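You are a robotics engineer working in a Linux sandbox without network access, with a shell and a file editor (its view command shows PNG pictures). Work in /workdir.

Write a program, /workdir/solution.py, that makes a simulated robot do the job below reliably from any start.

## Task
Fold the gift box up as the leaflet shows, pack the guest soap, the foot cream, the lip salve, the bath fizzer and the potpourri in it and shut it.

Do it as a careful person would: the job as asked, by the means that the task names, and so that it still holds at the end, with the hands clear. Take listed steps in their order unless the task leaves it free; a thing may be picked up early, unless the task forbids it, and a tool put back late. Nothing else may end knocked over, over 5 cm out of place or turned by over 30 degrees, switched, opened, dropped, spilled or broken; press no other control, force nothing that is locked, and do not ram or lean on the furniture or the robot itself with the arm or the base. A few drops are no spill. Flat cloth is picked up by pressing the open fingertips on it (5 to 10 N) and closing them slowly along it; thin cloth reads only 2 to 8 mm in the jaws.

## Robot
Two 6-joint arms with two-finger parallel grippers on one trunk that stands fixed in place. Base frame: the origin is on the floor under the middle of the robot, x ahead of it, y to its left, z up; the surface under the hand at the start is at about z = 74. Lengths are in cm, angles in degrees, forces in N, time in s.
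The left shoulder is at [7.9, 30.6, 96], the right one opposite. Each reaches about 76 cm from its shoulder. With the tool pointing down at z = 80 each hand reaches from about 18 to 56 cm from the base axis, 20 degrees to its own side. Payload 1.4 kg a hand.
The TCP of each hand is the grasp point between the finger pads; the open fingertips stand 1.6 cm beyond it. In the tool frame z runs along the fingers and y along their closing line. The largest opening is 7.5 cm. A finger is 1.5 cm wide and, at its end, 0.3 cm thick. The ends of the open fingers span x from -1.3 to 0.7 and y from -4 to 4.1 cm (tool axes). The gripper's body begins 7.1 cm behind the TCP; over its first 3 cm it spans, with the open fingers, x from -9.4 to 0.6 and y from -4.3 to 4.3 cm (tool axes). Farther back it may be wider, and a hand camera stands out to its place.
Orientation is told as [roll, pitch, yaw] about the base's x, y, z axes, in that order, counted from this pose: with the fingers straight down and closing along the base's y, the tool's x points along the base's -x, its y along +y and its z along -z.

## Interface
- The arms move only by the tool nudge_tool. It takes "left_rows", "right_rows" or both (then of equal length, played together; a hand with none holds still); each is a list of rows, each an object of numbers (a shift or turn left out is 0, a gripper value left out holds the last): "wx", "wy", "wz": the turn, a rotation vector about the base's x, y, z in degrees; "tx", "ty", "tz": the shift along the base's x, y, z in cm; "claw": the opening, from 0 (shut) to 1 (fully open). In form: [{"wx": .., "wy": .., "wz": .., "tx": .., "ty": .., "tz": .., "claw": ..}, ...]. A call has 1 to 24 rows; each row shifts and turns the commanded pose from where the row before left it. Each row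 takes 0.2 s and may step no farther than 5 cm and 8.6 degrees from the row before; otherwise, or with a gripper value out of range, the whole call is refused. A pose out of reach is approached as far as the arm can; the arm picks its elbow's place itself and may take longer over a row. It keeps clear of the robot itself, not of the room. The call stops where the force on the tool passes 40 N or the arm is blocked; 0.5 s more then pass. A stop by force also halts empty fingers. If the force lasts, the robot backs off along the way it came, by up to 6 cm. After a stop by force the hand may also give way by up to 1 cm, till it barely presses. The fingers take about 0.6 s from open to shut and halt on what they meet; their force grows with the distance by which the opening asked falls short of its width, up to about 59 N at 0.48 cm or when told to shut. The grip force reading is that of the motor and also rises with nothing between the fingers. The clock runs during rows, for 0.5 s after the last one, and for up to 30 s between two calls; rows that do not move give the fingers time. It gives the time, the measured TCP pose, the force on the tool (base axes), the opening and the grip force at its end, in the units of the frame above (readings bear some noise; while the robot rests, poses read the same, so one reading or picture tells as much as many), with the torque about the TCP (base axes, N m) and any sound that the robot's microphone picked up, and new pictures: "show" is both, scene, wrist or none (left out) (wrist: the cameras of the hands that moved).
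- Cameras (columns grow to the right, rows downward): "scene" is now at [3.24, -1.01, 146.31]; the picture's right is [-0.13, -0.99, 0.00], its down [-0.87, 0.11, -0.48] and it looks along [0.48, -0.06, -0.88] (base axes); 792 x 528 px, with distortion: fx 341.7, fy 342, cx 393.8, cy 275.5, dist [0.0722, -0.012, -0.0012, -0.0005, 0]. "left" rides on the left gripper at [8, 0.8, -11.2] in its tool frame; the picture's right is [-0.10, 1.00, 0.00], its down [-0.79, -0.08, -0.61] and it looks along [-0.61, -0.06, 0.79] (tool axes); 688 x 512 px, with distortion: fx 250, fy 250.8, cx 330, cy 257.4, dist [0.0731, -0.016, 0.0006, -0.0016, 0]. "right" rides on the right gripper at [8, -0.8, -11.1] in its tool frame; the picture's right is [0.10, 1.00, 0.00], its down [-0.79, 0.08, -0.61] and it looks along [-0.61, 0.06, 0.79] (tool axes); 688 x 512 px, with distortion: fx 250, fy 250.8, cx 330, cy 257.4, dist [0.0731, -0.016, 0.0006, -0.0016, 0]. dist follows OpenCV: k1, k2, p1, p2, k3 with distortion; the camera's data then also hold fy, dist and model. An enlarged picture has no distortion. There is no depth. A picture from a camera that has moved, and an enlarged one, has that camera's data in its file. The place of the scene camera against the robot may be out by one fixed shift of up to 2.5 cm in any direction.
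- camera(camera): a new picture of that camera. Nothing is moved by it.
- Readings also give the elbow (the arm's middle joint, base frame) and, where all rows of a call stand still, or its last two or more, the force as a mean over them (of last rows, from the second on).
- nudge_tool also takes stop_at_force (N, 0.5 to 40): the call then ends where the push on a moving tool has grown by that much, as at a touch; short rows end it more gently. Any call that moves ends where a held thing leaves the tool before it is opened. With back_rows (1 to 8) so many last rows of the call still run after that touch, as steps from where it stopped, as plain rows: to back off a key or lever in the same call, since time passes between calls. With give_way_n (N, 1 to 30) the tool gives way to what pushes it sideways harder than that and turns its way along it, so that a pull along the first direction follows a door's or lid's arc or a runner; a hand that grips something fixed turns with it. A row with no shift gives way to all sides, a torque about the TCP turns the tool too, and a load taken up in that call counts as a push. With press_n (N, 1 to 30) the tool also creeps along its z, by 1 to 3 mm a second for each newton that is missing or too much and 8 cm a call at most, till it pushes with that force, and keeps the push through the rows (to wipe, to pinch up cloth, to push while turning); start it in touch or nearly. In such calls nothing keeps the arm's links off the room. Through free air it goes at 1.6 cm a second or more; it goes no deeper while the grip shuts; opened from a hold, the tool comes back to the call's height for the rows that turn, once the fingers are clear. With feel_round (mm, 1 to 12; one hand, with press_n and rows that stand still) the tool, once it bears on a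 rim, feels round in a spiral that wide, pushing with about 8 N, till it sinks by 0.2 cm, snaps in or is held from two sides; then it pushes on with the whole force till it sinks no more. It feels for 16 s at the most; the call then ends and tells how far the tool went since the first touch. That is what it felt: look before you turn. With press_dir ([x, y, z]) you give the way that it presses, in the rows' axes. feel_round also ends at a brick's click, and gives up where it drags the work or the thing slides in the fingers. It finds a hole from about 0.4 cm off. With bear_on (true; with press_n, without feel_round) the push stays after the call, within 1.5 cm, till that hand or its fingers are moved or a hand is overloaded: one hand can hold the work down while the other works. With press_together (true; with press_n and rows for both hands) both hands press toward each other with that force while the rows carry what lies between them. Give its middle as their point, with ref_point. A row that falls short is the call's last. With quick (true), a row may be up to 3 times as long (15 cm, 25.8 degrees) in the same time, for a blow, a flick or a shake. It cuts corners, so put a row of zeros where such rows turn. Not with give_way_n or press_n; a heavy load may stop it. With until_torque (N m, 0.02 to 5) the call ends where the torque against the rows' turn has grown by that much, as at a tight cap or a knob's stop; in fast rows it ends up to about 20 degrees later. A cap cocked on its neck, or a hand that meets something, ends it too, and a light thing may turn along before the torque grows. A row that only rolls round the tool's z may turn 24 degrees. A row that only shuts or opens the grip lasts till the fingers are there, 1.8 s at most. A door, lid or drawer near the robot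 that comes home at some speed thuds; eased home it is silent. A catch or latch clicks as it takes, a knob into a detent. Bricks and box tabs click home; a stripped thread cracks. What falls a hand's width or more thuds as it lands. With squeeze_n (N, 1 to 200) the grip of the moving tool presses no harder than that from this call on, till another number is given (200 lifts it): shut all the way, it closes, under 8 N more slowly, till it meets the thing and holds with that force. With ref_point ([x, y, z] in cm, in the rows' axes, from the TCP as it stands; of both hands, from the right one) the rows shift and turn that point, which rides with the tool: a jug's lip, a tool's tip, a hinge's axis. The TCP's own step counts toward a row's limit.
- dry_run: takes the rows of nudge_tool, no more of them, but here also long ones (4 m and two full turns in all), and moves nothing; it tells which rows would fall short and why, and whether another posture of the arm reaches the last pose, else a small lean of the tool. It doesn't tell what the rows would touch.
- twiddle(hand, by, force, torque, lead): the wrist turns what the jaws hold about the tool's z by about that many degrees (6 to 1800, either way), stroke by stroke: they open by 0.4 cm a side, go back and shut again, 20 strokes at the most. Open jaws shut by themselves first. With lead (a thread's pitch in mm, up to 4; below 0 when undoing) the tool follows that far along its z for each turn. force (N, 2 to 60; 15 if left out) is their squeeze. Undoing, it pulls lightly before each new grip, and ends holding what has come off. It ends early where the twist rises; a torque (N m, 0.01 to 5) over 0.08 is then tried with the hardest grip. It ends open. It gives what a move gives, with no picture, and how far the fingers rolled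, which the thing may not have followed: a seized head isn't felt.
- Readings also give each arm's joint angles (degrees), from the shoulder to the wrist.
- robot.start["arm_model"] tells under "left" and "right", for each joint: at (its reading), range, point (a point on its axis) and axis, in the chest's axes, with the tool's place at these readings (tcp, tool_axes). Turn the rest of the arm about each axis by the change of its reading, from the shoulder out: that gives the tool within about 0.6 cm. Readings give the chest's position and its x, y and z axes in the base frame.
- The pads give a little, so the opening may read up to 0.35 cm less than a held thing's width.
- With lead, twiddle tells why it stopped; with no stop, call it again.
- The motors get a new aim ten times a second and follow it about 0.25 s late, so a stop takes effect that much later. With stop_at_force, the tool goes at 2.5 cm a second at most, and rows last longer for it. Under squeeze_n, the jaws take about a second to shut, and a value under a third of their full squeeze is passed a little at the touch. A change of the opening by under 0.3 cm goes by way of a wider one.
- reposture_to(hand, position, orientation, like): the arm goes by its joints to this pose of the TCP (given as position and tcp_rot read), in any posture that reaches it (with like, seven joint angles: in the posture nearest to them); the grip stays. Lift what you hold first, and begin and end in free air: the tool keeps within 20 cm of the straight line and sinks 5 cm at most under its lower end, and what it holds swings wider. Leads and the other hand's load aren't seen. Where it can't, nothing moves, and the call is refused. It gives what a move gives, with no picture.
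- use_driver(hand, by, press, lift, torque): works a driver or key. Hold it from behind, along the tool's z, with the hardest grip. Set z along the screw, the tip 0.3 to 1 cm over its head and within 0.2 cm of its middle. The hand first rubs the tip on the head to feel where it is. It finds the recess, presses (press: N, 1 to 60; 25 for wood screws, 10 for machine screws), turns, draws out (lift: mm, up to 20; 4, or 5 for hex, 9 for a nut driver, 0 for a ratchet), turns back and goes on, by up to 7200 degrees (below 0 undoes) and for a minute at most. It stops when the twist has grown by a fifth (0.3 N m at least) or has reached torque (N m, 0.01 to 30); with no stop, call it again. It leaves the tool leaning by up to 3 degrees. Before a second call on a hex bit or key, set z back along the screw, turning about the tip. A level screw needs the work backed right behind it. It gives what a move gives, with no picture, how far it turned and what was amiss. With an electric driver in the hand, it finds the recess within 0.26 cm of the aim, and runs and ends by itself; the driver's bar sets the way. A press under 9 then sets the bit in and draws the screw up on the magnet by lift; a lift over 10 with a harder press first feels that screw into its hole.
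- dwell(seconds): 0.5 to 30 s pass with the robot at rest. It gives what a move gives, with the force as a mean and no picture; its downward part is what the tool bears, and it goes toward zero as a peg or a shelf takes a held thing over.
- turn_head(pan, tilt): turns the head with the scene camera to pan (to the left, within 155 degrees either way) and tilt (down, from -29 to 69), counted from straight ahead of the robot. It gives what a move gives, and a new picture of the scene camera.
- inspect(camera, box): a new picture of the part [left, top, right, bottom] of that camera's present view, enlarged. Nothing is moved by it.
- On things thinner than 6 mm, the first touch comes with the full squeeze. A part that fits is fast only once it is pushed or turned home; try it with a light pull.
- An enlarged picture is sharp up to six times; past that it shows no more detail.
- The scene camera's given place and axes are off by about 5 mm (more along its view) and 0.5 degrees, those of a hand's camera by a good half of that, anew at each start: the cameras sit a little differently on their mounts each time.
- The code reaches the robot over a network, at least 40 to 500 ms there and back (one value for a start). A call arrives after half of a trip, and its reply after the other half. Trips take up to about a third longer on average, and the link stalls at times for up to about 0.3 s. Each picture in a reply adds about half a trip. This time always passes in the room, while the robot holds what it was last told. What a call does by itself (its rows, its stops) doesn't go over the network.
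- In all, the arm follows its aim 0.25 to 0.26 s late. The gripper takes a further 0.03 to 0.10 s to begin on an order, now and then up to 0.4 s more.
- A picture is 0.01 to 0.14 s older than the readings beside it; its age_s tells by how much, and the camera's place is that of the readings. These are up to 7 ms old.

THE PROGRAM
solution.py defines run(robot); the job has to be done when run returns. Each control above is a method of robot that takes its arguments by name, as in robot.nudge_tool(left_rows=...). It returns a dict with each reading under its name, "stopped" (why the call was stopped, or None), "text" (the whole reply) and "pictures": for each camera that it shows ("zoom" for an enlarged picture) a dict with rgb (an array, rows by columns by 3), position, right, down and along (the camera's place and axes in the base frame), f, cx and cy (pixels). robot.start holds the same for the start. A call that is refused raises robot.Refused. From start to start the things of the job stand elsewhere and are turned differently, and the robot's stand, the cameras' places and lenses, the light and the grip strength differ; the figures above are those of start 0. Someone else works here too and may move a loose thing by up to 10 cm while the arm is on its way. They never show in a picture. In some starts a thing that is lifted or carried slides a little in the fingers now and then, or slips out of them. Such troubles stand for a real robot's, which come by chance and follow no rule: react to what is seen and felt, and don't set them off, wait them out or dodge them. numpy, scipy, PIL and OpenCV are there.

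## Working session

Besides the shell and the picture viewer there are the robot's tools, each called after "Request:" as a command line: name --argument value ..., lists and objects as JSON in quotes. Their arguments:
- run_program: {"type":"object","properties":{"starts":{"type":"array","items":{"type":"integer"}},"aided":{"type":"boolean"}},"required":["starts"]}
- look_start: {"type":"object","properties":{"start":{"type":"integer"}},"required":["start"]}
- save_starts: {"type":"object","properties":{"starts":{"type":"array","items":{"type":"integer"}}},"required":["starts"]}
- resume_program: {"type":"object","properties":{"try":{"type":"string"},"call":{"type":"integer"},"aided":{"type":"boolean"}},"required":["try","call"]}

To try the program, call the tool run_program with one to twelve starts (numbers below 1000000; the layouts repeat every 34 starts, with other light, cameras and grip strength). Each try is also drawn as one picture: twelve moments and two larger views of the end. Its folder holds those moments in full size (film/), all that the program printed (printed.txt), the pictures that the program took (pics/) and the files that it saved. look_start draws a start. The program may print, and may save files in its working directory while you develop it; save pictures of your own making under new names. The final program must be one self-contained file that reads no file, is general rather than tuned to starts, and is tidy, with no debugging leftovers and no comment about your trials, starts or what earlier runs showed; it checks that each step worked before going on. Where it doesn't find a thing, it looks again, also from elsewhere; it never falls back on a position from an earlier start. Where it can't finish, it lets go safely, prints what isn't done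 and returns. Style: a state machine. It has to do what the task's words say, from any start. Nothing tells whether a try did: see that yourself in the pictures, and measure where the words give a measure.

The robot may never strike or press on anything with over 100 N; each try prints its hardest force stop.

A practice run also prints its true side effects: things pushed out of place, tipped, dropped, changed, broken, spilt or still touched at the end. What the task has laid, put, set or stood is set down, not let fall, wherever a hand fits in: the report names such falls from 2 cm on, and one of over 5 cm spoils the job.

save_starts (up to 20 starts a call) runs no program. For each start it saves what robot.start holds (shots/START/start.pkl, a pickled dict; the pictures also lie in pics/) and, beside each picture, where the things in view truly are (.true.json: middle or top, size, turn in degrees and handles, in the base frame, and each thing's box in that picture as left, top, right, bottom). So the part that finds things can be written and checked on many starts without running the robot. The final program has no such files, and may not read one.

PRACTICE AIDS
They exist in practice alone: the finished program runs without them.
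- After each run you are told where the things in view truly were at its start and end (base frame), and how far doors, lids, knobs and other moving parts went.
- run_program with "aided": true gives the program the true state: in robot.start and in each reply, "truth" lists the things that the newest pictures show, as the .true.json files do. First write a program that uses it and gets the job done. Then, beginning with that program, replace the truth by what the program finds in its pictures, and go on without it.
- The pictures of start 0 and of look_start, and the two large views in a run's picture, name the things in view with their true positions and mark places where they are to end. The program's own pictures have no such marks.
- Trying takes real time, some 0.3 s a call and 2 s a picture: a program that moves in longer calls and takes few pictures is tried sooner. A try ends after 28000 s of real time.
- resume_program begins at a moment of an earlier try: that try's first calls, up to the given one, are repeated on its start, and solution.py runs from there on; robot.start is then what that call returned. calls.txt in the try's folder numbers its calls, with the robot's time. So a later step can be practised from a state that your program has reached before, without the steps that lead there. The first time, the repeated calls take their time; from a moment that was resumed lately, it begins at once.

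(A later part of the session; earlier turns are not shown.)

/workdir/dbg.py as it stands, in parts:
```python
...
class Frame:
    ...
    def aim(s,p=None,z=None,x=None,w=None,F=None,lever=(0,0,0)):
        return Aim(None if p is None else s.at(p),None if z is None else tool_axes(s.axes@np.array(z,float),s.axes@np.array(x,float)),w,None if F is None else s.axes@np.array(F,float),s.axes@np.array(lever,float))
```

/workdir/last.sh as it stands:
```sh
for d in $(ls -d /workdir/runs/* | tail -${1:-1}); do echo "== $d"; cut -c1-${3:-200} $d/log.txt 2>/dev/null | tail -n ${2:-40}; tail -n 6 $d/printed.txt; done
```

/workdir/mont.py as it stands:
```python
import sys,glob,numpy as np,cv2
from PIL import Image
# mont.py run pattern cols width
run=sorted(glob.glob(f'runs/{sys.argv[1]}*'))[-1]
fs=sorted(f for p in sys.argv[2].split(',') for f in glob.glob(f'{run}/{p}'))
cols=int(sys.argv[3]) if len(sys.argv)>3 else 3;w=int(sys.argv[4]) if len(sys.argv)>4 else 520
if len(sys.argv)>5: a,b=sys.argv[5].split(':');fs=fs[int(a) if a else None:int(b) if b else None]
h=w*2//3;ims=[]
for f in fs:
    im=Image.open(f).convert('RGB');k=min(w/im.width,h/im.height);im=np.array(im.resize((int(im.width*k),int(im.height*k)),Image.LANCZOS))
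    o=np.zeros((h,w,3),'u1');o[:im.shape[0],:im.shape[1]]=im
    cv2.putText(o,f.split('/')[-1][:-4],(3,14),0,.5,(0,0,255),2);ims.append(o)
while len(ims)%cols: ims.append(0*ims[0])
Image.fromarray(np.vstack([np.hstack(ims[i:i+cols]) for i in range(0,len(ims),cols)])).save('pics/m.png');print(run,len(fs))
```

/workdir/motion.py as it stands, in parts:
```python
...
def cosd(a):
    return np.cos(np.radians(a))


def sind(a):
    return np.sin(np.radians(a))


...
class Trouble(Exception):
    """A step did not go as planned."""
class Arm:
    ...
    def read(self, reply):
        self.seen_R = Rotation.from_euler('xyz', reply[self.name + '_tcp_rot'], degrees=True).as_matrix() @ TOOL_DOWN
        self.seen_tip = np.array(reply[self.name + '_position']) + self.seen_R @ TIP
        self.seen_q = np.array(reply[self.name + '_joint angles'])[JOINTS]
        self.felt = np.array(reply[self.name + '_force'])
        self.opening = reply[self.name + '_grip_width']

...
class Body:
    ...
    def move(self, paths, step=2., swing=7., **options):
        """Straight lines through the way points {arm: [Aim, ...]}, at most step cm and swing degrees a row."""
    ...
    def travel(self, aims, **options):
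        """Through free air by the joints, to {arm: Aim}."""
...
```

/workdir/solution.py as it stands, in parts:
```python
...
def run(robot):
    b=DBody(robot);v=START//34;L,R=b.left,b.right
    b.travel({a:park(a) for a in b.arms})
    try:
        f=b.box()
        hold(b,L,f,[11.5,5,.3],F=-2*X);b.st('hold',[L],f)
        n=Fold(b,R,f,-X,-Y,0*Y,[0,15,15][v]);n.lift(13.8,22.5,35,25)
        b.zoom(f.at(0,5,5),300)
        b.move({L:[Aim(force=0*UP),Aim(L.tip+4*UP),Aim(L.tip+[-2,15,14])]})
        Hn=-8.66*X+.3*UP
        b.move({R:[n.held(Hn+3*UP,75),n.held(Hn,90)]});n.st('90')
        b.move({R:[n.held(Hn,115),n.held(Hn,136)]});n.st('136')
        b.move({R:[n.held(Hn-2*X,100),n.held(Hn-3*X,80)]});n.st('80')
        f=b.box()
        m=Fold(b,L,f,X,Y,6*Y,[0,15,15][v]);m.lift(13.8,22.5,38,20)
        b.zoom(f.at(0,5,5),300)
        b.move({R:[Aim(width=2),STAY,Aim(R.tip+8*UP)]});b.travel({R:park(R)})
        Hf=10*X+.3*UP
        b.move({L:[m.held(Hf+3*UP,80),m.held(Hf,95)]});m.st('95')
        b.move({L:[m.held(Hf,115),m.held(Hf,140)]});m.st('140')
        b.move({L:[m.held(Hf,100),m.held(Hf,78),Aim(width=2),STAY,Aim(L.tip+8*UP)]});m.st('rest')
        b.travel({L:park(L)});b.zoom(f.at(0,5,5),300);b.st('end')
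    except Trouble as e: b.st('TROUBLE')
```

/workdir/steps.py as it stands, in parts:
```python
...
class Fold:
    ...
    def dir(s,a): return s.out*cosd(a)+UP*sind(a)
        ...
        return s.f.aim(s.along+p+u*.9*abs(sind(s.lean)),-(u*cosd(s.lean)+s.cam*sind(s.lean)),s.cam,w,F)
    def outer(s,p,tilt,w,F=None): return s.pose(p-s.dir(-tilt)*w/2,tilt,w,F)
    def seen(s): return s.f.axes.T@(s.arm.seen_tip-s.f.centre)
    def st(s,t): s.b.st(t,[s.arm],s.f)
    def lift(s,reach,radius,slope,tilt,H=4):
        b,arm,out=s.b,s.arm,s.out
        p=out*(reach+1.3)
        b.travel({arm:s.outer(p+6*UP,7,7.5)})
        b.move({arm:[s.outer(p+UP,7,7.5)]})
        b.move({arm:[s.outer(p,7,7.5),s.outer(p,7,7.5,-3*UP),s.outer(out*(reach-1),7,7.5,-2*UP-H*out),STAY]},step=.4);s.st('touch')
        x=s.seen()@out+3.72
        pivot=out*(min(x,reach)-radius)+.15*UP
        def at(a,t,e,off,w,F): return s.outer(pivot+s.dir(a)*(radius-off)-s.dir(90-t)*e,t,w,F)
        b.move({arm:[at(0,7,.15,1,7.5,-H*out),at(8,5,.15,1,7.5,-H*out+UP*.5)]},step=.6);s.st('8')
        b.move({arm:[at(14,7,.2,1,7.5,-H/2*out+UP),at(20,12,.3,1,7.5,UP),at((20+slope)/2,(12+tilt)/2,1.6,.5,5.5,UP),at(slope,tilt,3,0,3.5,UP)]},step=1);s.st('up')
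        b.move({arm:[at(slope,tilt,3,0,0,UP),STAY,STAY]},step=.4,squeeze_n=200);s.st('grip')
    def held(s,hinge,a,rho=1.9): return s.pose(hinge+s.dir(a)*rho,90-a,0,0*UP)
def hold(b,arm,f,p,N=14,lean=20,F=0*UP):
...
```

Request:
run_program --starts '[1,35,69]' --aided true

```text
start 1: the program ran to its end; ended at 69 s after 29 calls; force stops 0; side effects: none; picture: runs/025_start1/film.png
truly, at the start (base frame, cm): gift box middle [37.3, 1.4, 74.1], turned 5.0 degrees; guest soap middle [28.0, -28.6, 75.0], turned 35.0 degrees; gift box inside top [37.3, 1.6, 74.3], turned 5.0 degrees; foot cream middle [46.4, -26.6, 75.0], turned -51.0 degrees; lip salve middle [44.1, -41.9, 74.8], turned 8.0 degrees; bath fizzer middle [41.1, 45.9, 75.0], turned -169.0 degrees; potpourri middle [58.6, 37.3, 75.0], turned 101.0 degrees; gift box lid flap middle [34.3, 35.0, 74.1], turned to 0.0 degrees (shut 90.0, open 0.0); gift box lid middle [35.3, 24.3, 74.1], turned to 0.0 degrees (shut 90.0, open 0.0); gift box right lid wing middle [45.4, 25.5, 74.1], turned to 0.0 degrees (shut 90.0, open 0.0); gift box left lid wing middle [25.1, 23.7, 74.1], turned to 0.0 degrees (shut 90.0, open 0.0); gift box inner wall middle [38.8, -15.9, 74.1], turned to 0.0 degrees (shut 90.0, open 0.0); gift box back wall middle [36.2, 13.1, 74.1], turned to -0.0 degrees (shut 90.0, open 0.0); gift box left front ear middle [27.1, -11.2, 74.1], turned to -0.0 degrees (shut 90.0, open 0.0); gift box wall top middle [38.5, -13.1, 74.1], turned to -0.0 degrees (shut 90.0, open 0.0); gift box right back ear middle [47.4, 14.1, 74.1], turned to 0.0 degrees (shut 90.0, open 0.0)
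truly, at the end (base frame, cm): gift box middle [33.8, 1.1, 74.2], turned 8.0 degrees; guest soap middle [28.0, -28.6, 75.0], turned 35.0 degrees; gift box inside top [33.8, 1.2, 74.3], turned 8.0 degrees; foot cream middle [46.4, -26.6, 75.0], turned -51.0 degrees; lip salve middle [44.1, -41.9, 74.8], turned 8.0 degrees; bath fizzer middle [41.1, 45.9, 75.0], turned -169.0 degrees; potpourri middle [58.6, 37.3, 75.0], turned 101.0 degrees; gift box lid flap middle [29.0, 34.4, 74.2], turned to 0.0 degrees (shut 90.0, open 0.0); gift box lid middle [30.5, 23.8, 74.2], turned to 0.0 degrees (shut 90.0, open 0.0); gift box left lid wing middle [20.4, 22.6, 74.1], turned to 0.0 degrees (shut 90.0, open 0.0); gift box right lid wing middle [40.6, 25.5, 74.2], turned to 1.1 degrees (shut 90.0, open 0.0); gift box inner wall middle [36.3, -16.2, 74.2], turned to -0.0 degrees (shut 90.0, open 0.0); gift box back wall middle [32.1, 12.7, 74.2], turned to -0.0 degrees (shut 90.0, open 0.0); gift box left front ear middle [24.4, -12.2, 74.2], turned to -0.0 degrees (shut 90.0, open 0.0); gift box wall top middle [35.9, -13.4, 74.2], turned to -0.0 degrees (shut 90.0, open 0.0); gift box left back ear middle [21.1, 11.0, 74.2], turned to -0.0 degrees (shut 90.0, open 0.0)
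truly, parts that move: gift box lid flap turns from 90 (shut) to 0 (open) degrees: 0 at the start, 0 to 0 on the way, 0 at the end; gift box lid turns from 90 (shut) to 0 (open) degrees: 0 at the start, -0.1 to 0 on the way, 0 at the end; gift box right lid wing turns from 90 (shut) to 0 (open) degrees: 0 at the start, 0 to 1.1 on the way, 1.1 at the end; gift box left lid wing turns from 90 (shut) to 0 (open) degrees: 0 at the start, 0 to 0 on the way, 0 at the end; gift box inner wall turns from 90 (shut) to 0 (open) degrees: 0 at the start, 0 to 0 on the way, -0 at the end; gift box back wall turns from 90 (shut) to 0 (open) degrees: -0 at the start, -0 to 2.1 on the way, -0 at the end; gift box left front ear turns from 90 (shut) to 0 (open) degrees: -0 at the start, -0.1 to -0 on the way, -0 at the end; gift box wall top turns from 90 (shut) to 0 (open) degrees: -0 at the start, -0 to -0 on the way, -0 at the end

start 35: the program ran to its end; ended at 68 s after 29 calls; force stops 0; side effects: none; picture: runs/025_start35/film.png
truly, at the start (base frame, cm): gift box middle [37.3, 1.4, 74.1], turned 5.0 degrees; guest soap middle [28.0, -28.6, 75.0], turned 35.0 degrees; gift box inside top [37.3, 1.6, 74.3], turned 5.0 degrees; foot cream middle [46.4, -26.6, 75.0], turned -51.0 degrees; lip salve middle [44.1, -41.9, 74.8], turned 8.0 degrees; bath fizzer middle [41.1, 45.9, 75.0], turned -169.0 degrees; potpourri middle [58.6, 37.3, 75.0], turned 101.0 degrees; gift box lid flap middle [34.3, 35.0, 74.1], turned to 0.0 degrees (shut 90.0, open 0.0); gift box lid middle [35.3, 24.3, 74.1], turned to 0.0 degrees (shut 90.0, open 0.0); gift box right lid wing middle [45.4, 25.5, 74.1], turned to 0.0 degrees (shut 90.0, open 0.0); gift box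 left lid wing middle [25.1, 23.7, 74.1], turned to 0.0 degrees (shut 90.0, open 0.0); gift box inner wall middle [38.8, -15.9, 74.1], turned to 0.0 degrees (shut 90.0, open 0.0); gift box back wall middle [36.2, 13.1, 74.1], turned to -0.0 degrees (shut 90.0, open 0.0); gift box left front ear middle [27.1, -11.2, 74.1], turned to -0.0 degrees (shut 90.0, open 0.0); gift box right back ear middle [47.4, 14.1, 74.1], turned to 0.0 degrees (shut 90.0, open 0.0); gift box wall top middle [38.5, -13.1, 74.1], turned to -0.0 degrees (shut 90.0, open 0.0)
truly, at the end (base frame, cm): gift box middle [33.4, 0.8, 74.2], turned 10.0 degrees; guest soap middle [28.0, -28.6, 75.0], turned 35.0 degrees; gift box inside top [33.4, 0.9, 74.3], turned 10.0 degrees; foot cream middle [46.4, -26.6, 75.0], turned -51.0 degrees; lip salve middle [44.1, -41.9, 74.8], turned 8.0 degrees; bath fizzer middle [41.1, 45.9, 75.0], turned -169.0 degrees; potpourri middle [58.6, 37.3, 75.0], turned 101.0 degrees; gift box lid flap middle [27.7, 33.9, 74.2], turned to -0.1 degrees (shut 90.0, open 0.0); gift box lid middle [29.5, 23.4, 74.2], turned to 0.0 degrees (shut 90.0, open 0.0); gift box right lid wing middle [39.5, 25.4, 74.2], turned to 1.0 degrees (shut 90.0, open 0.0); gift box left lid wing middle [19.4, 22.0, 74.2], turned to 0.0 degrees (shut 90.0, open 0.0); gift box inner wall middle [36.4, -16.4, 74.2], turned to -0.0 degrees (shut 90.0, open 0.0); gift box left front ear middle [24.3, -12.7, 74.2], turned to -0.0 degrees (shut 90.0, open 0.0); gift box back wall middle [31.4, 12.3, 74.2], turned to 0.0 degrees (shut 90.0, open 0.0); gift box wall top middle [35.9, -13.6, 74.2], turned to -0.0 degrees (shut 90.0, open 0.0); gift box right back ear middle [42.5, 14.2, 74.2],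 turned to 0.3 degrees (shut 90.0, open 0.0)
truly, parts that move: gift box lid flap turns from 90 (shut) to 0 (open) degrees: 0 at the start, -0.1 to 0 on the way, -0.1 at the end; gift box lid turns from 90 (shut) to 0 (open) degrees: 0 at the start, 0 to 0 on the way, 0 at the end; gift box right lid wing turns from 90 (shut) to 0 (open) degrees: 0 at the start, 0 to 1 on the way, 1 at the end; gift box left lid wing turns from 90 (shut) to 0 (open) degrees: 0 at the start, 0 to 0 on the way, 0 at the end; gift box inner wall turns from 90 (shut) to 0 (open) degrees: 0 at the start, 0 to 0 on the way, -0 at the end; gift box back wall turns from 90 (shut) to 0 (open) degrees: -0 at the start, -0 to 2.1 on the way, 0 at the end; gift box left front ear turns from 90 (shut) to 0 (open) degrees: -0 at the start, -0.1 to -0 on the way, -0 at the end; gift box right back ear turns from 90 (shut) to 0 (open) degrees: 0 at the start, 0 to 0.3 on the way, 0.3 at the end

start 69: the program ran to its end; ended at 63 s after 29 calls; force stops 0; side effects: none; picture: runs/025_start69/film.png
truly, at the start (base frame, cm): gift box middle [37.3, 1.4, 74.1], turned 5.0 degrees; guest soap middle [28.0, -28.6, 75.0], turned 35.0 degrees; gift box inside top [37.3, 1.6, 74.3], turned 5.0 degrees; foot cream middle [46.4, -26.6, 75.0], turned -51.0 degrees; lip salve middle [44.1, -41.9, 74.8], turned 8.0 degrees; bath fizzer middle [41.1, 45.9, 75.0], turned -169.0 degrees; potpourri middle [58.6, 37.3, 75.0], turned 101.0 degrees; gift box left front ear middle [27.1, -11.2, 74.1], turned to -0.0 degrees (shut 90.0, open 0.0); gift box inner wall middle [38.8, -15.9, 74.1], turned to 0.0 degrees (shut 90.0, open 0.0); gift box wall top middle [38.5, -13.1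, 74.1], turned to -0.0 degrees (shut 90.0, open 0.0); gift box back wall middle [36.2, 13.1, 74.1], turned to -0.0 degrees (shut 90.0, open 0.0); gift box left back ear middle [25.1, 12.1, 74.1], turned to 0.0 degrees (shut 90.0, open 0.0); gift box front wall middle [38.3, -10.2, 74.1], turned to -0.0 degrees (shut 90.0, open 0.0); gift box lid middle [35.3, 24.3, 74.1], turned to 0.0 degrees (shut 90.0, open 0.0); gift box left lid wing middle [25.1, 23.7, 74.1], turned to 0.0 degrees (shut 90.0, open 0.0); gift box left side middle [26.1, 0.5, 74.1], turned to 0.0 degrees (shut 90.0, open 0.0)
truly, at the end (base frame, cm): gift box middle [33.4, 1.0, 74.2], turned 9.0 degrees; guest soap middle [28.0, -28.6, 75.0], turned 35.0 degrees; gift box inside top [33.4, 1.1, 74.3], turned 9.0 degrees; foot cream middle [46.4, -26.6, 75.0], turned -51.0 degrees; lip salve middle [44.1, -41.9, 74.8], turned 8.0 degrees; bath fizzer middle [41.1, 45.9, 75.0], turned -169.0 degrees; potpourri middle [58.6, 37.3, 75.0], turned 101.0 degrees; gift box lid flap middle [28.3, 34.2, 74.2], turned to 0.0 degrees (shut 90.0, open 0.0); gift box lid middle [29.9, 23.6, 74.2], turned to 0.0 degrees (shut 90.0, open 0.0); gift box left lid wing middle [19.8, 22.4, 74.2], turned to 0.0 degrees (shut 90.0, open 0.0); gift box right lid wing middle [39.9, 25.5, 74.2], turned to 1.1 degrees (shut 90.0, open 0.0); gift box inner wall middle [36.1, -16.3, 74.2], turned to 0.0 degrees (shut 90.0, open 0.0); gift box back wall middle [31.6, 12.6, 74.2], turned to -0.0 degrees (shut 90.0, open 0.0); gift box left front ear middle [24.1, -12.4, 74.2], turned to 0.0 degrees (shut 90.0, open 0.0); gift box wall top middle [35.7, -13.5, 74.2], turned to 0.0 degrees (shut 90.0, open 0.0); gift box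 left back ear middle [20.6, 10.8, 74.2], turned to -0.0 degrees (shut 90.0, open 0.0)
truly, parts that move: gift box left front ear turns from 90 (shut) to 0 (open) degrees: -0 at the start, -0.1 to -0 on the way, 0 at the end; gift box inner wall turns from 90 (shut) to 0 (open) degrees: 0 at the start, 0 to 0 on the way, 0 at the end; gift box wall top turns from 90 (shut) to 0 (open) degrees: -0 at the start, -0 to -0 on the way, 0 at the end; gift box back wall turns from 90 (shut) to 0 (open) degrees: -0 at the start, -0 to 2 on the way, -0 at the end; gift box left back ear turns from 90 (shut) to 0 (open) degrees: 0 at the start, 0 to 0 on the way, -0 at the end; gift box front wall turns from 90 (shut) to 0 (open) degrees: -0 at the start, -0 to -0 on the way, -0 at the end; gift box lid turns from 90 (shut) to 0 (open) degrees: 0 at the start, -0.1 to 0 on the way, 0 at the end; gift box left lid wing turns from 90 (shut) to 0 (open) degrees: 0 at the start, 0 to 0 on the way, 0 at the end
```

```bash
cd /workdir && sh last.sh 3 50 190
```

```text
== /workdir/runs/025_start1
[4] hold l:[11. 4.8 0.6] e[-0.5 -0.2 -0.1] r[0 1 0] F[1 0 15] w0.00 g40 box[37.3, 1.4, 74.1]5
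[7] touch r:[-10.1 -0.3 0.4] e[-1.1 -0.3 -0. ] r[-1 2 0] F[-10 -3 4] w7.50 g0 box[37.3, 1.4, 74.2]5
[8] 8 r:[-9.7 -0.8 3. ] e[-0.8 -0.8 -0.3] r[-2 1 0] F[-6 -1 -3] w7.50 g1 box[37.6, 1.2, 75.1]7 t6 Ls=1 Rs=6 bw=2
[9] up r:[-6.7 0.1 11.3] e[0.2 0.1 0.2] r[0 -1 0] F[4 7 -1] w3.54 g0 box[37.5, 1.2, 74.1]7 Rw=1
[10] grip r:[-8.2 0.2 10.6] e[0.2 0.2 0.3] r[0 -1 0] F[3 3 -1] w0.00 g40 box[37.5, 1.2, 74.1]7 Rw=1
[13] 90 r:[-8.7 0. 2.4] e[-0. 0. 0.2] r[0 0 0] F[-4 -5 1] w0.00 g40 box[37.5, 1.2, 74.2]7 Rw=1
[14] 136 r:[-7. 0.3 1.7] e[0.3 0.3 0. ] r[6 -11 -4] F[-2 0 0] w0.00 g40 MISS[44 72 47 86 62 -55] box[37.5, 1.2, 74.2]7 Rw=1
[15] 80 r:[-12. -0. 2.1] e[-0. -0. -0.1] r[0 0 0] F[4 5 -3] w0.00 g40 box[37.5, 1.2, 74.2]7 Rw=1
[18] touch l:[9.2 5.8 0.6] e[0.1 -0.2 0.1] r[0 0 0] F[8 -4 2] w7.50 g0 box[37.1, 1.2, 74.2]7 Rw=1
[19] 8 l:[5.2 6.9 3. ] e[-2.7 0.9 -0.3] r[3 6 1] F[4 -2 -1] w7.50 g0 box[33.8, 1.1, 74.2]8 Rw=1
[20] up l:[6.3 5.4 11.6] e[0.9 -0.6 -0.2] r[-5 -7 1] F[10 -8 0] w3.48 g0 MISS[31 56 47 86 78 -53] box[33.8, 1.1, 74.2]8
[21] grip l:[8.1 5.2 11.5] e[1. -0.8 0.3] r[-7 -9 1] F[-9 5 -2] w0.00 g40 MISS[30 59 44 86 78 -54] box[33.8, 1.1, 74.2]8
[25] 95 l:[9.9 6. 2. ] e[0.1 0. -0.1] r[0 1 0] F[8 -6 -3] w0.00 g41 box[33.8, 1.1, 74.2]8 Rw=1
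[26] 140 l:[8.7 5.9 1.7] e[0.2 -0.1 0.1] r[0 0 0] F[1 -1 2] w0.00 g40 box[33.8, 1.1, 74.2]8 Rw=1
[27] rest l:[10.2 4.8 9.1] e[1.7 -1.2 -0.4] r[-4 -5 0] F[9 -6 0] w2.00 g0 MISS[30 63 38 86 83 -53] box[33.8, 1.1, 74.2]8 Rw=1
[29] end box[33.8, 1.1, 74.2]8 Rw=1
== /workdir/runs/025_start35
[4] hold l:[11. 4.8 0.6] e[-0.5 -0.2 -0.1] r[0 1 0] F[1 0 16] w0.00 g37 box[37.3, 1.4, 74.1]5
[7] touch r:[-10.1 -0.4 0.8] e[-1. -0.4 0.1] r[-1 2 0] F[-9 -3 5] w7.50 g0 box[37.3, 1.4, 74.1]5
[8] 8 r:[-9.7 -0.7 3.2] e[-0.8 -0.7 -0.3] r[-2 2 0] F[-9 -4 -1] w7.50 g0 box[37.5, 1.3, 75.1]6 t6 Ls=2 Rs=6 bw=2
[9] up r:[-6.7 0.2 11.6] e[0.3 0.2 0.3] r[0 0 0] F[3 3 0] w3.52 g0 box[37.4, 1.3, 74.1]6 Rw=1
[10] grip r:[-8.3 0.2 10.9] e[0.2 0.2 0.4] r[1 -1 0] F[3 3 1] w0.00 g35 box[37.4, 1.3, 74.1]6 Rw=1
[13] 90 r:[-8.6 0.1 2.7] e[0.1 0.1 0.2] r[0 0 0] F[-5 -3 2] w0.00 g35 box[37.4, 1.3, 74.2]6 Rw=1
[14] 136 r:[-6.8 0.2 1.9] e[0.3 0.2 0.1] r[2 -4 -2] F[-12 -6 3] w0.00 g35 MISS[39 73 49 86 52 -58] box[37.4, 1.3, 74.2]6 Rw=1
[15] 80 r:[-11.8 -0. 2.4] e[0.2 -0. -0. ] r[0 0 0] F[4 4 -3] w0.00 g35 box[37.4, 1.3, 74.2]6 Rw=1
[18] touch l:[9.3 5.8 1. ] e[0.2 -0.2 0.3] r[-1 0 0] F[8 -2 1] w7.50 g0 box[37.2, 1.3, 74.2]6 Rw=1
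[19] 8 l:[5. 6.7 3.1] e[-3.2 0.7 -0.5] r[3 7 0] F[4 -2 -1] w7.50 g0 box[33.4, 0.8, 74.2]10 Rw=1
[20] up l:[5.8 5.8 12.4] e[0.1 -0.2 0.4] r[0 0 0] F[-11 6 -2] w3.52 g0 box[33.4, 0.8, 74.2]10
[21] grip l:[8.7 4.9 11.6] e[1.4 -1.1 0.2] r[-3 -4 0] F[-9 4 -3] w0.00 g39 box[33.4, 0.8, 74.2]10
[25] 95 l:[9.8 6. 2.3] e[0. -0. -0.2] r[0 0 0] F[6 -4 -2] w0.00 g39 box[33.4, 0.8, 74.2]10 Rw=1
[26] 140 l:[8.4 6. 1.7] e[0. -0. 0.1] r[0 0 0] F[2 0 3] w0.00 g38 box[33.4, 0.8, 74.2]10 Rw=1
[27] rest l:[7.9 6.2 9.2] e[-0.4 0.2 -0.5] r[1 1 0] F[5 -2 -2] w2.00 g0 box[33.4, 0.8, 74.2]10 Rw=1
[29] end box[33.4, 0.8, 74.2]10 Rw=1
== /workdir/runs/025_start69
[4] hold l:[11.1 4.8 0.6] e[-0.4 -0.2 -0.1] r[0 1 0] F[2 0 16] w0.00 g40 box[37.3, 1.4, 74.1]5
[7] touch r:[-10.2 -0.4 0.8] e[-1. -0.4 0.1] r[-1 2 0] F[-7 -2 6] w7.50 g0 box[37.3, 1.4, 74.2]5
[8] 8 r:[-9.7 -0.8 3.1] e[-0.9 -0.8 -0.4] r[-2 2 0] F[-6 -2 -4] w7.50 g0 box[37.5, 1.3, 75.0]6 t6 Ls=1 Rs=6 bw=2
[9] up r:[-6.6 0.3 11.7] e[0.4 0.3 0.4] r[0 -1 0] F[3 3 0] w3.52 g0 box[37.4, 1.3, 74.1]6 Rw=1
[10] grip r:[-8.3 0.2 10.9] e[0.3 0.2 0.4] r[1 -1 0] F[3 3 0] w0.00 g36 box[37.4, 1.3, 74.1]6 Rw=1
[13] 90 r:[-8.6 0.1 2.6] e[0. 0.1 0.1] r[0 0 0] F[-5 -4 1] w0.00 g36 box[37.4, 1.3, 74.2]6 Rw=1
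[14] 136 r:[-7.1 -0.1 2. ] e[0.1 -0.1 0.2] r[1 -4 -2] F[-9 -5 1] w0.00 g36 MISS[39 73 49 86 52 -58] box[37.4, 1.3, 74.2]6 Rw=1
[15] 80 r:[-12. 0. 2.5] e[0.1 0. 0.1] r[0 0 0] F[5 5 -3] w0.00 g36 box[37.4, 1.3, 74.2]6 Rw=1
[18] touch l:[9.4 5.7 1. ] e[0.3 -0.3 0.3] r[0 0 0] F[9 -2 3] w7.50 g0 box[37.2, 1.3, 74.2]6 Rw=1
[19] 8 l:[5. 6.7 3. ] e[-3.1 0.7 -0.5] r[2 7 0] F[5 -2 -1] w7.50 g0 box[33.4, 1.0, 74.2]9 Rw=1
[20] up l:[5.9 5.9 12.4] e[0.2 -0.1 0.4] r[0 0 0] F[-12 6 -2] w3.52 g0 box[33.4, 1.0, 74.2]9
[21] grip l:[8.8 5. 11.7] e[1.4 -1. 0.3] r[-3 -4 0] F[-9 5 -3] w0.00 g36 box[33.4, 1.0, 74.2]9
[25] 95 l:[9.7 6.1 2.2] e[-0.1 0.1 -0.2] r[0 0 0] F[8 -4 -2] w0.00 g36 box[33.4, 1.0, 74.2]9 Rw=1
[26] 140 l:[8.4 5.9 1.7] e[0.1 -0.1 0. ] r[0 0 0] F[2 0 4] w0.00 g36 box[33.4, 1.0, 74.2]9 Rw=1
[27] rest l:[7.9 6.3 9.1] e[-0.4 0.3 -0.6] r[1 1 0] F[1 0 -3] w2.00 g0 box[33.4, 1.0, 74.2]9 Rw=1
[29] end box[33.4, 1.0, 74.2]9 Rw=1
```

```bash
cd /workdir && python3 - <<'E'
s=open('steps.py').read()
a=s.index("        b.move({arm:[at(14");e=s.index("    def held")
s=s[:a]+'''        b.move({arm:[at(15,5,.2,1,7.5,-H*out+UP),at(22,8,.3,.5,7.5,-H*out+UP)]},step=.8);s.st('22')
        b.move({arm:[at(30,14,.5,0,6,-H*out+UP)]},step=.8);s.st('30')
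        F=-2*s.dir(-tilt)
        b.move({arm:[at(slope,tilt,3,0,3.5,F)]},step=.8);s.st('up')
        b.move({arm:[at(slope,tilt,3,0,0,F),STAY,STAY]},step=.4,squeeze_n=200);s.st('grip')
'''+s[e:]
open('steps.py','w').write(s)
s=open('solution.py').read()
s=s.replace("0*Y,[0,15,15][v])","-1*Y,22)").replace("[0,15,15][v]);m.lift(13.8,22.5,38,20)","15);m.lift(13.8,22.5,42,16)")
open('solution.py','w').write(s)
E
```

```text
(no output)
```

Request:
run_program --starts '[1,35]' --aided true

```text
start 1: the program ran to its end; ended at 74 s after 33 calls; force stops 0; side effects: none; picture: runs/026_start1/film.png
truly, at the start (base frame, cm): gift box middle [37.3, 1.4, 74.1], turned 5.0 degrees; guest soap middle [28.0, -28.6, 75.0], turned 35.0 degrees; gift box inside top [37.3, 1.6, 74.3], turned 5.0 degrees; foot cream middle [46.4, -26.6, 75.0], turned -51.0 degrees; lip salve middle [44.1, -41.9, 74.8], turned 8.0 degrees; bath fizzer middle [41.1, 45.9, 75.0], turned -169.0 degrees; potpourri middle [58.6, 37.3, 75.0], turned 101.0 degrees; gift box lid flap middle [34.3, 35.0, 74.1], turned to 0.0 degrees (shut 90.0, open 0.0); gift box lid middle [35.3, 24.3, 74.1], turned to 0.0 degrees (shut 90.0, open 0.0); gift box right lid wing middle [45.4, 25.5, 74.1], turned to 0.0 degrees (shut 90.0, open 0.0); gift box left lid wing middle [25.1, 23.7, 74.1], turned to 0.0 degrees (shut 90.0, open 0.0); gift box inner wall middle [38.8, -15.9, 74.1], turned to 0.0 degrees (shut 90.0, open 0.0); gift box back wall middle [36.2, 13.1, 74.1], turned to -0.0 degrees (shut 90.0, open 0.0); gift box left front ear middle [27.1, -11.2, 74.1], turned to -0.0 degrees (shut 90.0, open 0.0); gift box wall top middle [38.5, -13.1, 74.1], turned to -0.0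 degrees (shut 90.0, open 0.0); gift box right back ear middle [47.4, 14.1, 74.1], turned to 0.0 degrees (shut 90.0, open 0.0)
truly, at the end (base frame, cm): gift box middle [33.8, 1.0, 74.1], turned 10.0 degrees; guest soap middle [28.0, -28.6, 75.0], turned 35.0 degrees; gift box inside top [33.7, 1.2, 74.3], turned 10.0 degrees; foot cream middle [46.4, -26.6, 75.0], turned -51.0 degrees; lip salve middle [44.1, -41.9, 74.8], turned 8.0 degrees; bath fizzer middle [41.1, 45.9, 75.0], turned -169.0 degrees; potpourri middle [58.6, 37.3, 75.0], turned 101.0 degrees; gift box lid flap middle [27.8, 34.1, 74.2], turned to 0.0 degrees (shut 90.0, open 0.0); gift box lid middle [29.7, 23.6, 74.1], turned to -0.0 degrees (shut 90.0, open 0.0); gift box right lid wing middle [39.7, 25.7, 74.2], turned to 1.3 degrees (shut 90.0, open 0.0); gift box left lid wing middle [19.6, 22.1, 74.1], turned to -0.0 degrees (shut 90.0, open 0.0); gift box inner wall middle [36.8, -16.2, 74.2], turned to -0.0 degrees (shut 90.0, open 0.0); gift box back wall middle [31.7, 12.5, 74.1], turned to -0.0 degrees (shut 90.0, open 0.0); gift box left front ear middle [24.8, -12.5, 74.2], turned to -0.0 degrees (shut 90.0, open 0.0); gift box wall top middle [36.3, -13.4, 74.2], turned to -0.0 degrees (shut 90.0, open 0.0); gift box right back ear middle [42.7, 14.5, 74.3], turned to 0.4 degrees (shut 90.0, open 0.0)
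truly, parts that move: gift box lid flap turns from 90 (shut) to 0 (open) degrees: 0 at the start, 0 to 0 on the way, 0 at the end; gift box lid turns from 90 (shut) to 0 (open) degrees: 0 at the start, -0.2 to 0 on the way, -0 at the end; gift box right lid wing turns from 90 (shut) to 0 (open) degrees: 0 at the start, 0 to 1.5 on the way, 1.3 at the end; gift box left lid wing turns from 90 (shut) to 0 (open) degrees: 0 at the start, 0 to 0 on the way, -0 at the end; gift box inner wall turns from 90 (shut) to 0 (open) degrees: 0 at the start, 0 to 0 on the way, -0 at the end; gift box back wall turns from 90 (shut) to 0 (open) degrees: -0 at the start, -0 to 5.5 on the way, -0 at the end; gift box left front ear turns from 90 (shut) to 0 (open) degrees: -0 at the start, -0.2 to -0 on the way, -0 at the end; gift box wall top turns from 90 (shut) to 0 (open) degrees: -0 at the start, -0 to -0 on the way, -0 at the end

start 35: the program ran to its end; ended at 74 s after 33 calls; force stops 0; side effects: none; picture: runs/026_start35/film.png
truly, at the start (base frame, cm): gift box middle [37.3, 1.4, 74.1], turned 5.0 degrees; guest soap middle [28.0, -28.6, 75.0], turned 35.0 degrees; gift box inside top [37.3, 1.6, 74.3], turned 5.0 degrees; foot cream middle [46.4, -26.6, 75.0], turned -51.0 degrees; lip salve middle [44.1, -41.9, 74.8], turned 8.0 degrees; bath fizzer middle [41.1, 45.9, 75.0], turned -169.0 degrees; potpourri middle [58.6, 37.3, 75.0], turned 101.0 degrees; gift box lid flap middle [34.3, 35.0, 74.1], turned to 0.0 degrees (shut 90.0, open 0.0); gift box lid middle [35.3, 24.3, 74.1], turned to 0.0 degrees (shut 90.0, open 0.0); gift box right lid wing middle [45.4, 25.5, 74.1], turned to 0.0 degrees (shut 90.0, open 0.0); gift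 box left lid wing middle [25.1, 23.7, 74.1], turned to 0.0 degrees (shut 90.0, open 0.0); gift box inner wall middle [38.8, -15.9, 74.1], turned to 0.0 degrees (shut 90.0, open 0.0); gift box back wall middle [36.2, 13.1, 74.1], turned to -0.0 degrees (shut 90.0, open 0.0); gift box left front ear middle [27.1, -11.2, 74.1], turned to -0.0 degrees (shut 90.0, open 0.0); gift box right back ear middle [47.4, 14.1, 74.1], turned to 0.0 degrees (shut 90.0, open 0.0); gift box wall top middle [38.5, -13.1, 74.1], turned to -0.0 degrees (shut 90.0, open 0.0)
truly, at the end (base frame, cm): gift box middle [33.5, 0.9, 74.2], turned 10.0 degrees; guest soap middle [28.0, -28.6, 75.0], turned 35.0 degrees; gift box inside top [33.5, 1.0, 74.3], turned 10.0 degrees; foot cream middle [46.4, -26.6, 75.0], turned -51.0 degrees; lip salve middle [44.1, -41.9, 74.8], turned 8.0 degrees; bath fizzer middle [41.1, 45.9, 75.0], turned -169.0 degrees; potpourri middle [58.6, 37.3, 75.0], turned 101.0 degrees; gift box lid flap middle [27.7, 34.0, 74.2], turned to 0.0 degrees (shut 90.0, open 0.0); gift box lid middle [29.5, 23.5, 74.1], turned to 0.0 degrees (shut 90.0, open 0.0); gift box right lid wing middle [39.5, 25.6, 74.2], turned to 1.3 degrees (shut 90.0, open 0.0); gift box left lid wing middle [19.4, 22.0, 74.1], turned to -0.0 degrees (shut 90.0, open 0.0); gift box inner wall middle [36.5, -16.3, 74.2], turned to -0.0 degrees (shut 90.0, open 0.0); gift box left front ear middle [24.5, -12.6, 74.2], turned to -0.0 degrees (shut 90.0, open 0.0); gift box back wall middle [31.5, 12.4, 74.1], turned to -0.0 degrees (shut 90.0, open 0.0); gift box wall top middle [36.0, -13.5, 74.2], turned to -0.0 degrees (shut 90.0, open 0.0); gift box right back ear middle [42.5, 14.3, 74.3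], turned to 0.5 degrees (shut 90.0, open 0.0)
truly, parts that move: gift box lid flap turns from 90 (shut) to 0 (open) degrees: 0 at the start, 0 to 0 on the way, 0 at the end; gift box lid turns from 90 (shut) to 0 (open) degrees: 0 at the start, -0.2 to 0 on the way, 0 at the end; gift box right lid wing turns from 90 (shut) to 0 (open) degrees: 0 at the start, 0 to 1.5 on the way, 1.3 at the end; gift box left lid wing turns from 90 (shut) to 0 (open) degrees: 0 at the start, 0 to 0 on the way, -0 at the end; gift box inner wall turns from 90 (shut) to 0 (open) degrees: 0 at the start, 0 to 0 on the way, -0 at the end; gift box back wall turns from 90 (shut) to 0 (open) degrees: -0 at the start, -0 to 5.5 on the way, -0 at the end; gift box left front ear turns from 90 (shut) to 0 (open) degrees: -0 at the start, -0.2 to -0 on the way, -0 at the end; gift box right back ear turns from 90 (shut) to 0 (open) degrees: 0 at the start, 0 to 0.5 on the way, 0.5 at the end
```

```bash
cd /workdir && sh last.sh 2 50 190;python3 mont.py 026_start1 'pics/*zoom.png' 3 500
```

```text
== /workdir/runs/026_start1
[4] hold l:[11.1 4.8 0.6] e[-0.4 -0.2 -0.1] r[0 1 0] F[4 -2 17] w0.00 g40 box[37.3, 1.4, 74.1]5
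[7] touch r:[-10.2 -1.3 0.9] e[-1.1 -0.3 0.1] r[0 3 0] F[-8 -4 7] w7.50 g0 box[37.3, 1.4, 74.1]5
[8] 8 r:[-9.6 -1.7 3.2] e[-0.8 -0.7 -0.5] r[-2 2 0] F[-6 -1 -4] w7.50 g0 box[37.5, 1.3, 75.0]6 t6 Ls=1 Rs=6 bw=2
[9] 22 r:[-8.5 -1.8 8.6] e[-0.5 -0.8 -0.4] r[-2 2 0] F[-4 -2 -4] w7.50 g0 box[37.9, 1.3, 76.9]6 t18 Ls=4 Rs=18 bw=6 Rw=2
[10] 30 r:[-5.5 -0.8 13.1] e[2.3 0.2 1.2] r[1 -5 -2] F[2 1 -1] w5.96 g0 box[37.5, 1.2, 74.2]6 Rw=1
[11] up r:[-5.7 -0.6 12.4] e[1.3 0.4 1. ] r[1 -3 -1] F[4 5 0] w3.46 g0 box[37.5, 1.2, 74.2]6 Rw=1
[12] grip r:[-7.3 -0.6 11.6] e[1.3 0.4 0.9] r[1 -3 -1] F[3 2 -1] w0.00 g40 box[37.5, 1.2, 74.2]6 Rw=1
[15] 90 r:[-8.7 -0.9 2.6] e[0. 0.1 0. ] r[0 0 0] F[-6 -4 2] w0.00 g40 box[37.5, 1.2, 74.2]6 Rw=1
[16] 136 r:[-6.9 -0.9 2. ] e[0.1 0.1 0.2] r[0 0 0] F[-11 -3 3] w0.00 g40 box[37.5, 1.2, 74.2]6 Rs=3 Rw=1
[17] 80 r:[-12. -1.1 2.4] e[0. -0.1 -0.1] r[0 0 0] F[3 2 -1] w0.00 g40 box[37.5, 1.2, 74.2]6 Rw=1
[20] touch l:[9.5 5.8 0.9] e[0.4 -0.2 0.3] r[-1 -1 0] F[6 -1 3] w7.50 g0 box[37.5, 1.2, 74.2]6 Rs=3 Rw=1
[21] 8 l:[5.2 6.8 3. ] e[-3.1 0.8 -0.5] r[3 7 0] F[8 -4 -2] w7.50 g0 box[33.7, 1.0, 74.2]10 Rs=4 Rw=1
[22] 22 l:[4.5 6.3 9.2] e[-2.9 0.3 0.4] r[1 6 0] F[-6 3 0] w7.50 g0 box[33.7, 1.0, 74.2]10 Rs=4
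[23] 30 l:[4.4 6.2 12.6] e[-2.9 0.2 0.7] r[1 6 0] F[-11 6 -1] w6.00 g0 box[33.7, 1.0, 74.2]10 Rs=4
[24] up l:[3.4 6.3 13.1] e[-1.6 0.3 0.1] r[1 4 0] F[7 -4 1] w3.52 g0 box[33.7, 1.0, 74.2]10 Rs=4
[25] grip l:[5.4 6. 13. ] e[-1.3 0. 0.5] r[0 3 0] F[-8 3 -1] w0.00 g38 box[33.7, 1.0, 74.2]10 Rs=4
[29] 95 l:[9.9 6. 2.3] e[0.1 0. -0.1] r[0 0 0] F[6 -3 -1] w0.00 g38 box[33.7, 1.0, 74.2]10 Rs=4 Rw=1
[30] 140 l:[8.6 6. 1.8] e[0.2 -0. 0.1] r[0 0 0] F[1 0 3] w0.00 g38 box[33.7, 1.0, 74.1]10 Rs=3 Rw=1
[31] rest l:[8.1 6.1 9.1] e[-0.2 0.1 -0.5] r[1 1 0] F[5 -2 -1] w2.00 g0 box[33.8, 1.0, 74.1]10 Rs=3 Rw=1
[33] end box[33.8, 1.0, 74.1]10 Rw=1
== /workdir/runs/026_start35
[4] hold l:[11. 4.9 0.6] e[-0.5 -0.1 -0.1] r[0 1 0] F[0 0 16] w0.00 g36 box[37.3, 1.4, 74.1]5
[7] touch r:[-10.5 -1.3 0.9] e[-1.4 -0.3 0.1] r[-1 3 0] F[-8 -3 6] w7.50 g0 box[37.3, 1.4, 74.1]5
[8] 8 r:[-9.7 -1.6 3.2] e[-0.8 -0.6 -0.5] r[-2 2 0] F[-4 0 -5] w7.50 g0 box[37.5, 1.3, 75.0]6 t5 Ls=1 Rs=5 bw=2
[9] 22 r:[-8.5 -1.7 8.6] e[-0.5 -0.7 -0.4] r[-1 1 0] F[-4 -2 -4] w7.50 g0 box[37.9, 1.3, 76.9]6 t18 Ls=4 Rs=18 bw=6 Rw=2
[10] 30 r:[-5.4 -0.6 13.2] e[2.5 0.4 1.2] r[1 -5 -2] F[2 1 -1] w6.03 g0 box[37.5, 1.2, 74.2]6 Rw=1
[11] up r:[-5.7 -0.7 12.3] e[1.3 0.3 1. ] r[1 -3 -1] F[4 3 0] w3.50 g0 box[37.5, 1.2, 74.2]6 Rw=1
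[12] grip r:[-7.4 -0.6 11.7] e[1.2 0.4 1. ] r[1 -3 -1] F[2 2 0] w0.00 g40 box[37.5, 1.2, 74.2]6 Rw=1
[15] 90 r:[-8.7 -0.9 2.6] e[-0. 0.1 0. ] r[0 0 0] F[-4 -2 1] w0.00 g40 box[37.5, 1.2, 74.2]6 Rw=1
[16] 136 r:[-6.9 -1. 2. ] e[0.1 0. 0.1] r[0 -1 0] F[-11 -5 2] w0.00 g40 box[37.5, 1.2, 74.2]6 Rs=3 Rw=1
[17] 80 r:[-11.9 -1.1 2.5] e[0.1 -0.1 -0. ] r[0 0 0] F[5 4 -3] w0.00 g40 box[37.5, 1.2, 74.2]6 Rw=1
[20] touch l:[9.4 5.8 0.9] e[0.3 -0.2 0.2] r[0 0 0] F[3 -1 2] w7.50 g0 box[37.4, 1.2, 74.1]6 Rs=3 Rw=1
[21] 8 l:[5. 6.9 3. ] e[-3.2 0.9 -0.5] r[3 7 0] F[8 -4 -2] w7.50 g0 box[33.5, 0.9, 74.1]10 Rs=4 Rw=1
[22] 22 l:[4.2 6.3 8.9] e[-3.1 0.3 0.1] r[1 6 0] F[-7 3 -1] w7.50 g0 box[33.5, 0.9, 74.1]10 Rs=4
[23] 30 l:[4.3 6.2 12.5] e[-2.9 0.2 0.7] r[1 6 0] F[-11 5 -1] w6.00 g0 box[33.5, 0.9, 74.1]10 Rs=4
[24] up l:[3.2 6.3 13.1] e[-1.7 0.3 0. ] r[1 4 0] F[10 -5 0] w3.48 g0 box[33.5, 0.9, 74.1]10 Rs=4
[25] grip l:[5.2 5.9 13. ] e[-1.4 -0.1 0.5] r[0 3 0] F[-8 4 -1] w0.00 g40 box[33.5, 0.9, 74.1]10 Rs=4
[29] 95 l:[9.8 6. 2.3] e[-0. -0. -0.2] r[0 0 0] F[5 -2 -1] w0.00 g40 box[33.5, 0.9, 74.1]10 Rs=4 Rw=1
[30] 140 l:[8.4 6. 1.7] e[0.1 0. 0.1] r[0 0 0] F[0 1 3] w0.00 g40 box[33.5, 0.9, 74.1]10 Rs=3 Rw=1
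[31] rest l:[8. 6.3 9. ] e[-0.3 0.3 -0.7] r[1 1 0] F[-5 3 -3] w2.00 g0 box[33.5, 0.9, 74.2]10 Rs=3 Rw=1
[33] end box[33.5, 0.9, 74.2]10 Rw=1
runs/026_start1 3
```

View /workdir/pics/m.png

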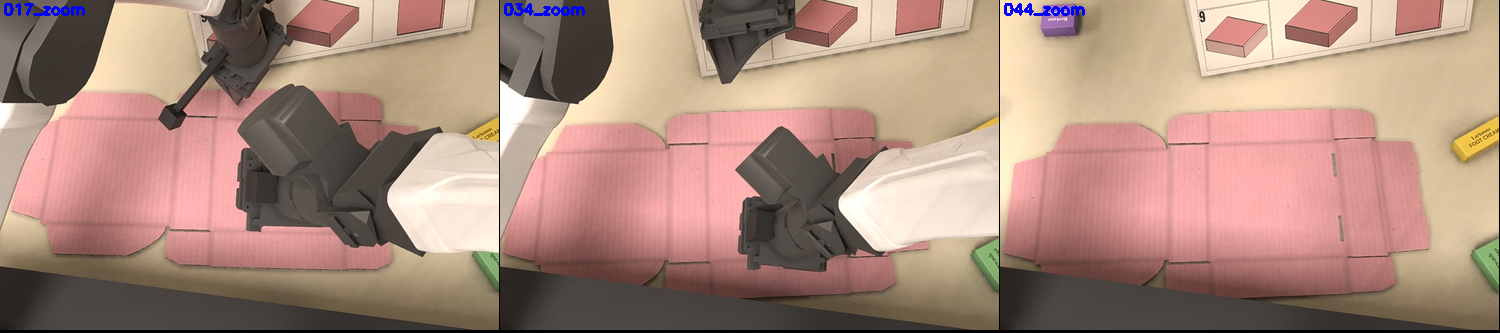

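```bash
cd /workdir && python3 - <<'E'
s=open('steps.py').read()
a=s.index("    def outer");e=s.index("    def held")
s=s[:a]+'''    def outer(s,p,tilt,w,F=None,lean=None,yaw=0):
        lean=s.lean if lean is None else lean
        u=s.dir(90-tilt);c=s.cam*cosd(yaw)+s.dir(-tilt)*sind(yaw);n=s.dir(-tilt)*cosd(yaw)-s.cam*sind(yaw)
        x=c*cosd(lean)-u*sind(lean)
        return s.f.aim(s.along+p+.9*x-n*w/2,-(u*cosd(lean)+c*sind(lean)),x,w,F)
    def seen(s): return s.f.axes.T@(s.arm.seen_tip-s.f.centre)
    def st(s,t): s.b.st(t,[s.arm],s.f)
    def lift(s,reach,radius,slope,tilt,H=4):
        b,arm,out=s.b,s.arm,s.out
        p=out*(reach+1.3);k=dict(lean=-5,yaw=10)
        b.travel({arm:s.outer(p+6*UP,7,7.5,**k)})
        b.move({arm:[s.outer(p+UP,7,7.5,**k)]})
        b.move({arm:[s.outer(p,7,7.5,**k),s.outer(p,7,7.5,-3*UP,**k),s.outer(out*(reach-1),7,7.5,-2*UP-H*out,**k),STAY]},step=.4);s.st('touch')
        x=s.seen()@out+3.5
        pivot=out*(min(x,reach)-radius)+.15*UP
        def at(a,t,e,off,w,F,**k): return s.outer(pivot+s.dir(a)*(radius-off)-s.dir(90-t)*e,t,w,F,**k)
        F=-H*out+.5*UP;a=90/radius
        b.move({arm:[at(0,7,.15,1,7.5,F,**k),at(a,7,.15,1,7.5,F,**k),at(a,9,.15,1,7.5,F,yaw=10),at(2*a,12,.15,1,7.5,F)]},step=.6);s.st('rocked')
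        b.move({arm:[at(20,14,.3,.5,7.5,-H*out+UP)]},step=.8);s.st('20')
        b.move({arm:[at(30,16,.5,0,6,-H*out+UP)]},step=.8);s.st('30')
        F=-2*s.dir(-tilt)
        b.move({arm:[at(slope,tilt,2.6,0,3.5,F)]},step=.8);s.st('up')
        b.move({arm:[at(slope,tilt,2.6,0,0,F),STAY,STAY]},step=.4,squeeze_n=200);s.st('grip')
        if arm.opening<.05: raise Trouble('missed')
'''+s[e:]
open('steps.py','w').write(s)
s=open('solution.py').read()
s=s.replace("6*Y,15)","6*Y,22)")
open('solution.py','w').write(s)
E
```

```text
(no output)
```

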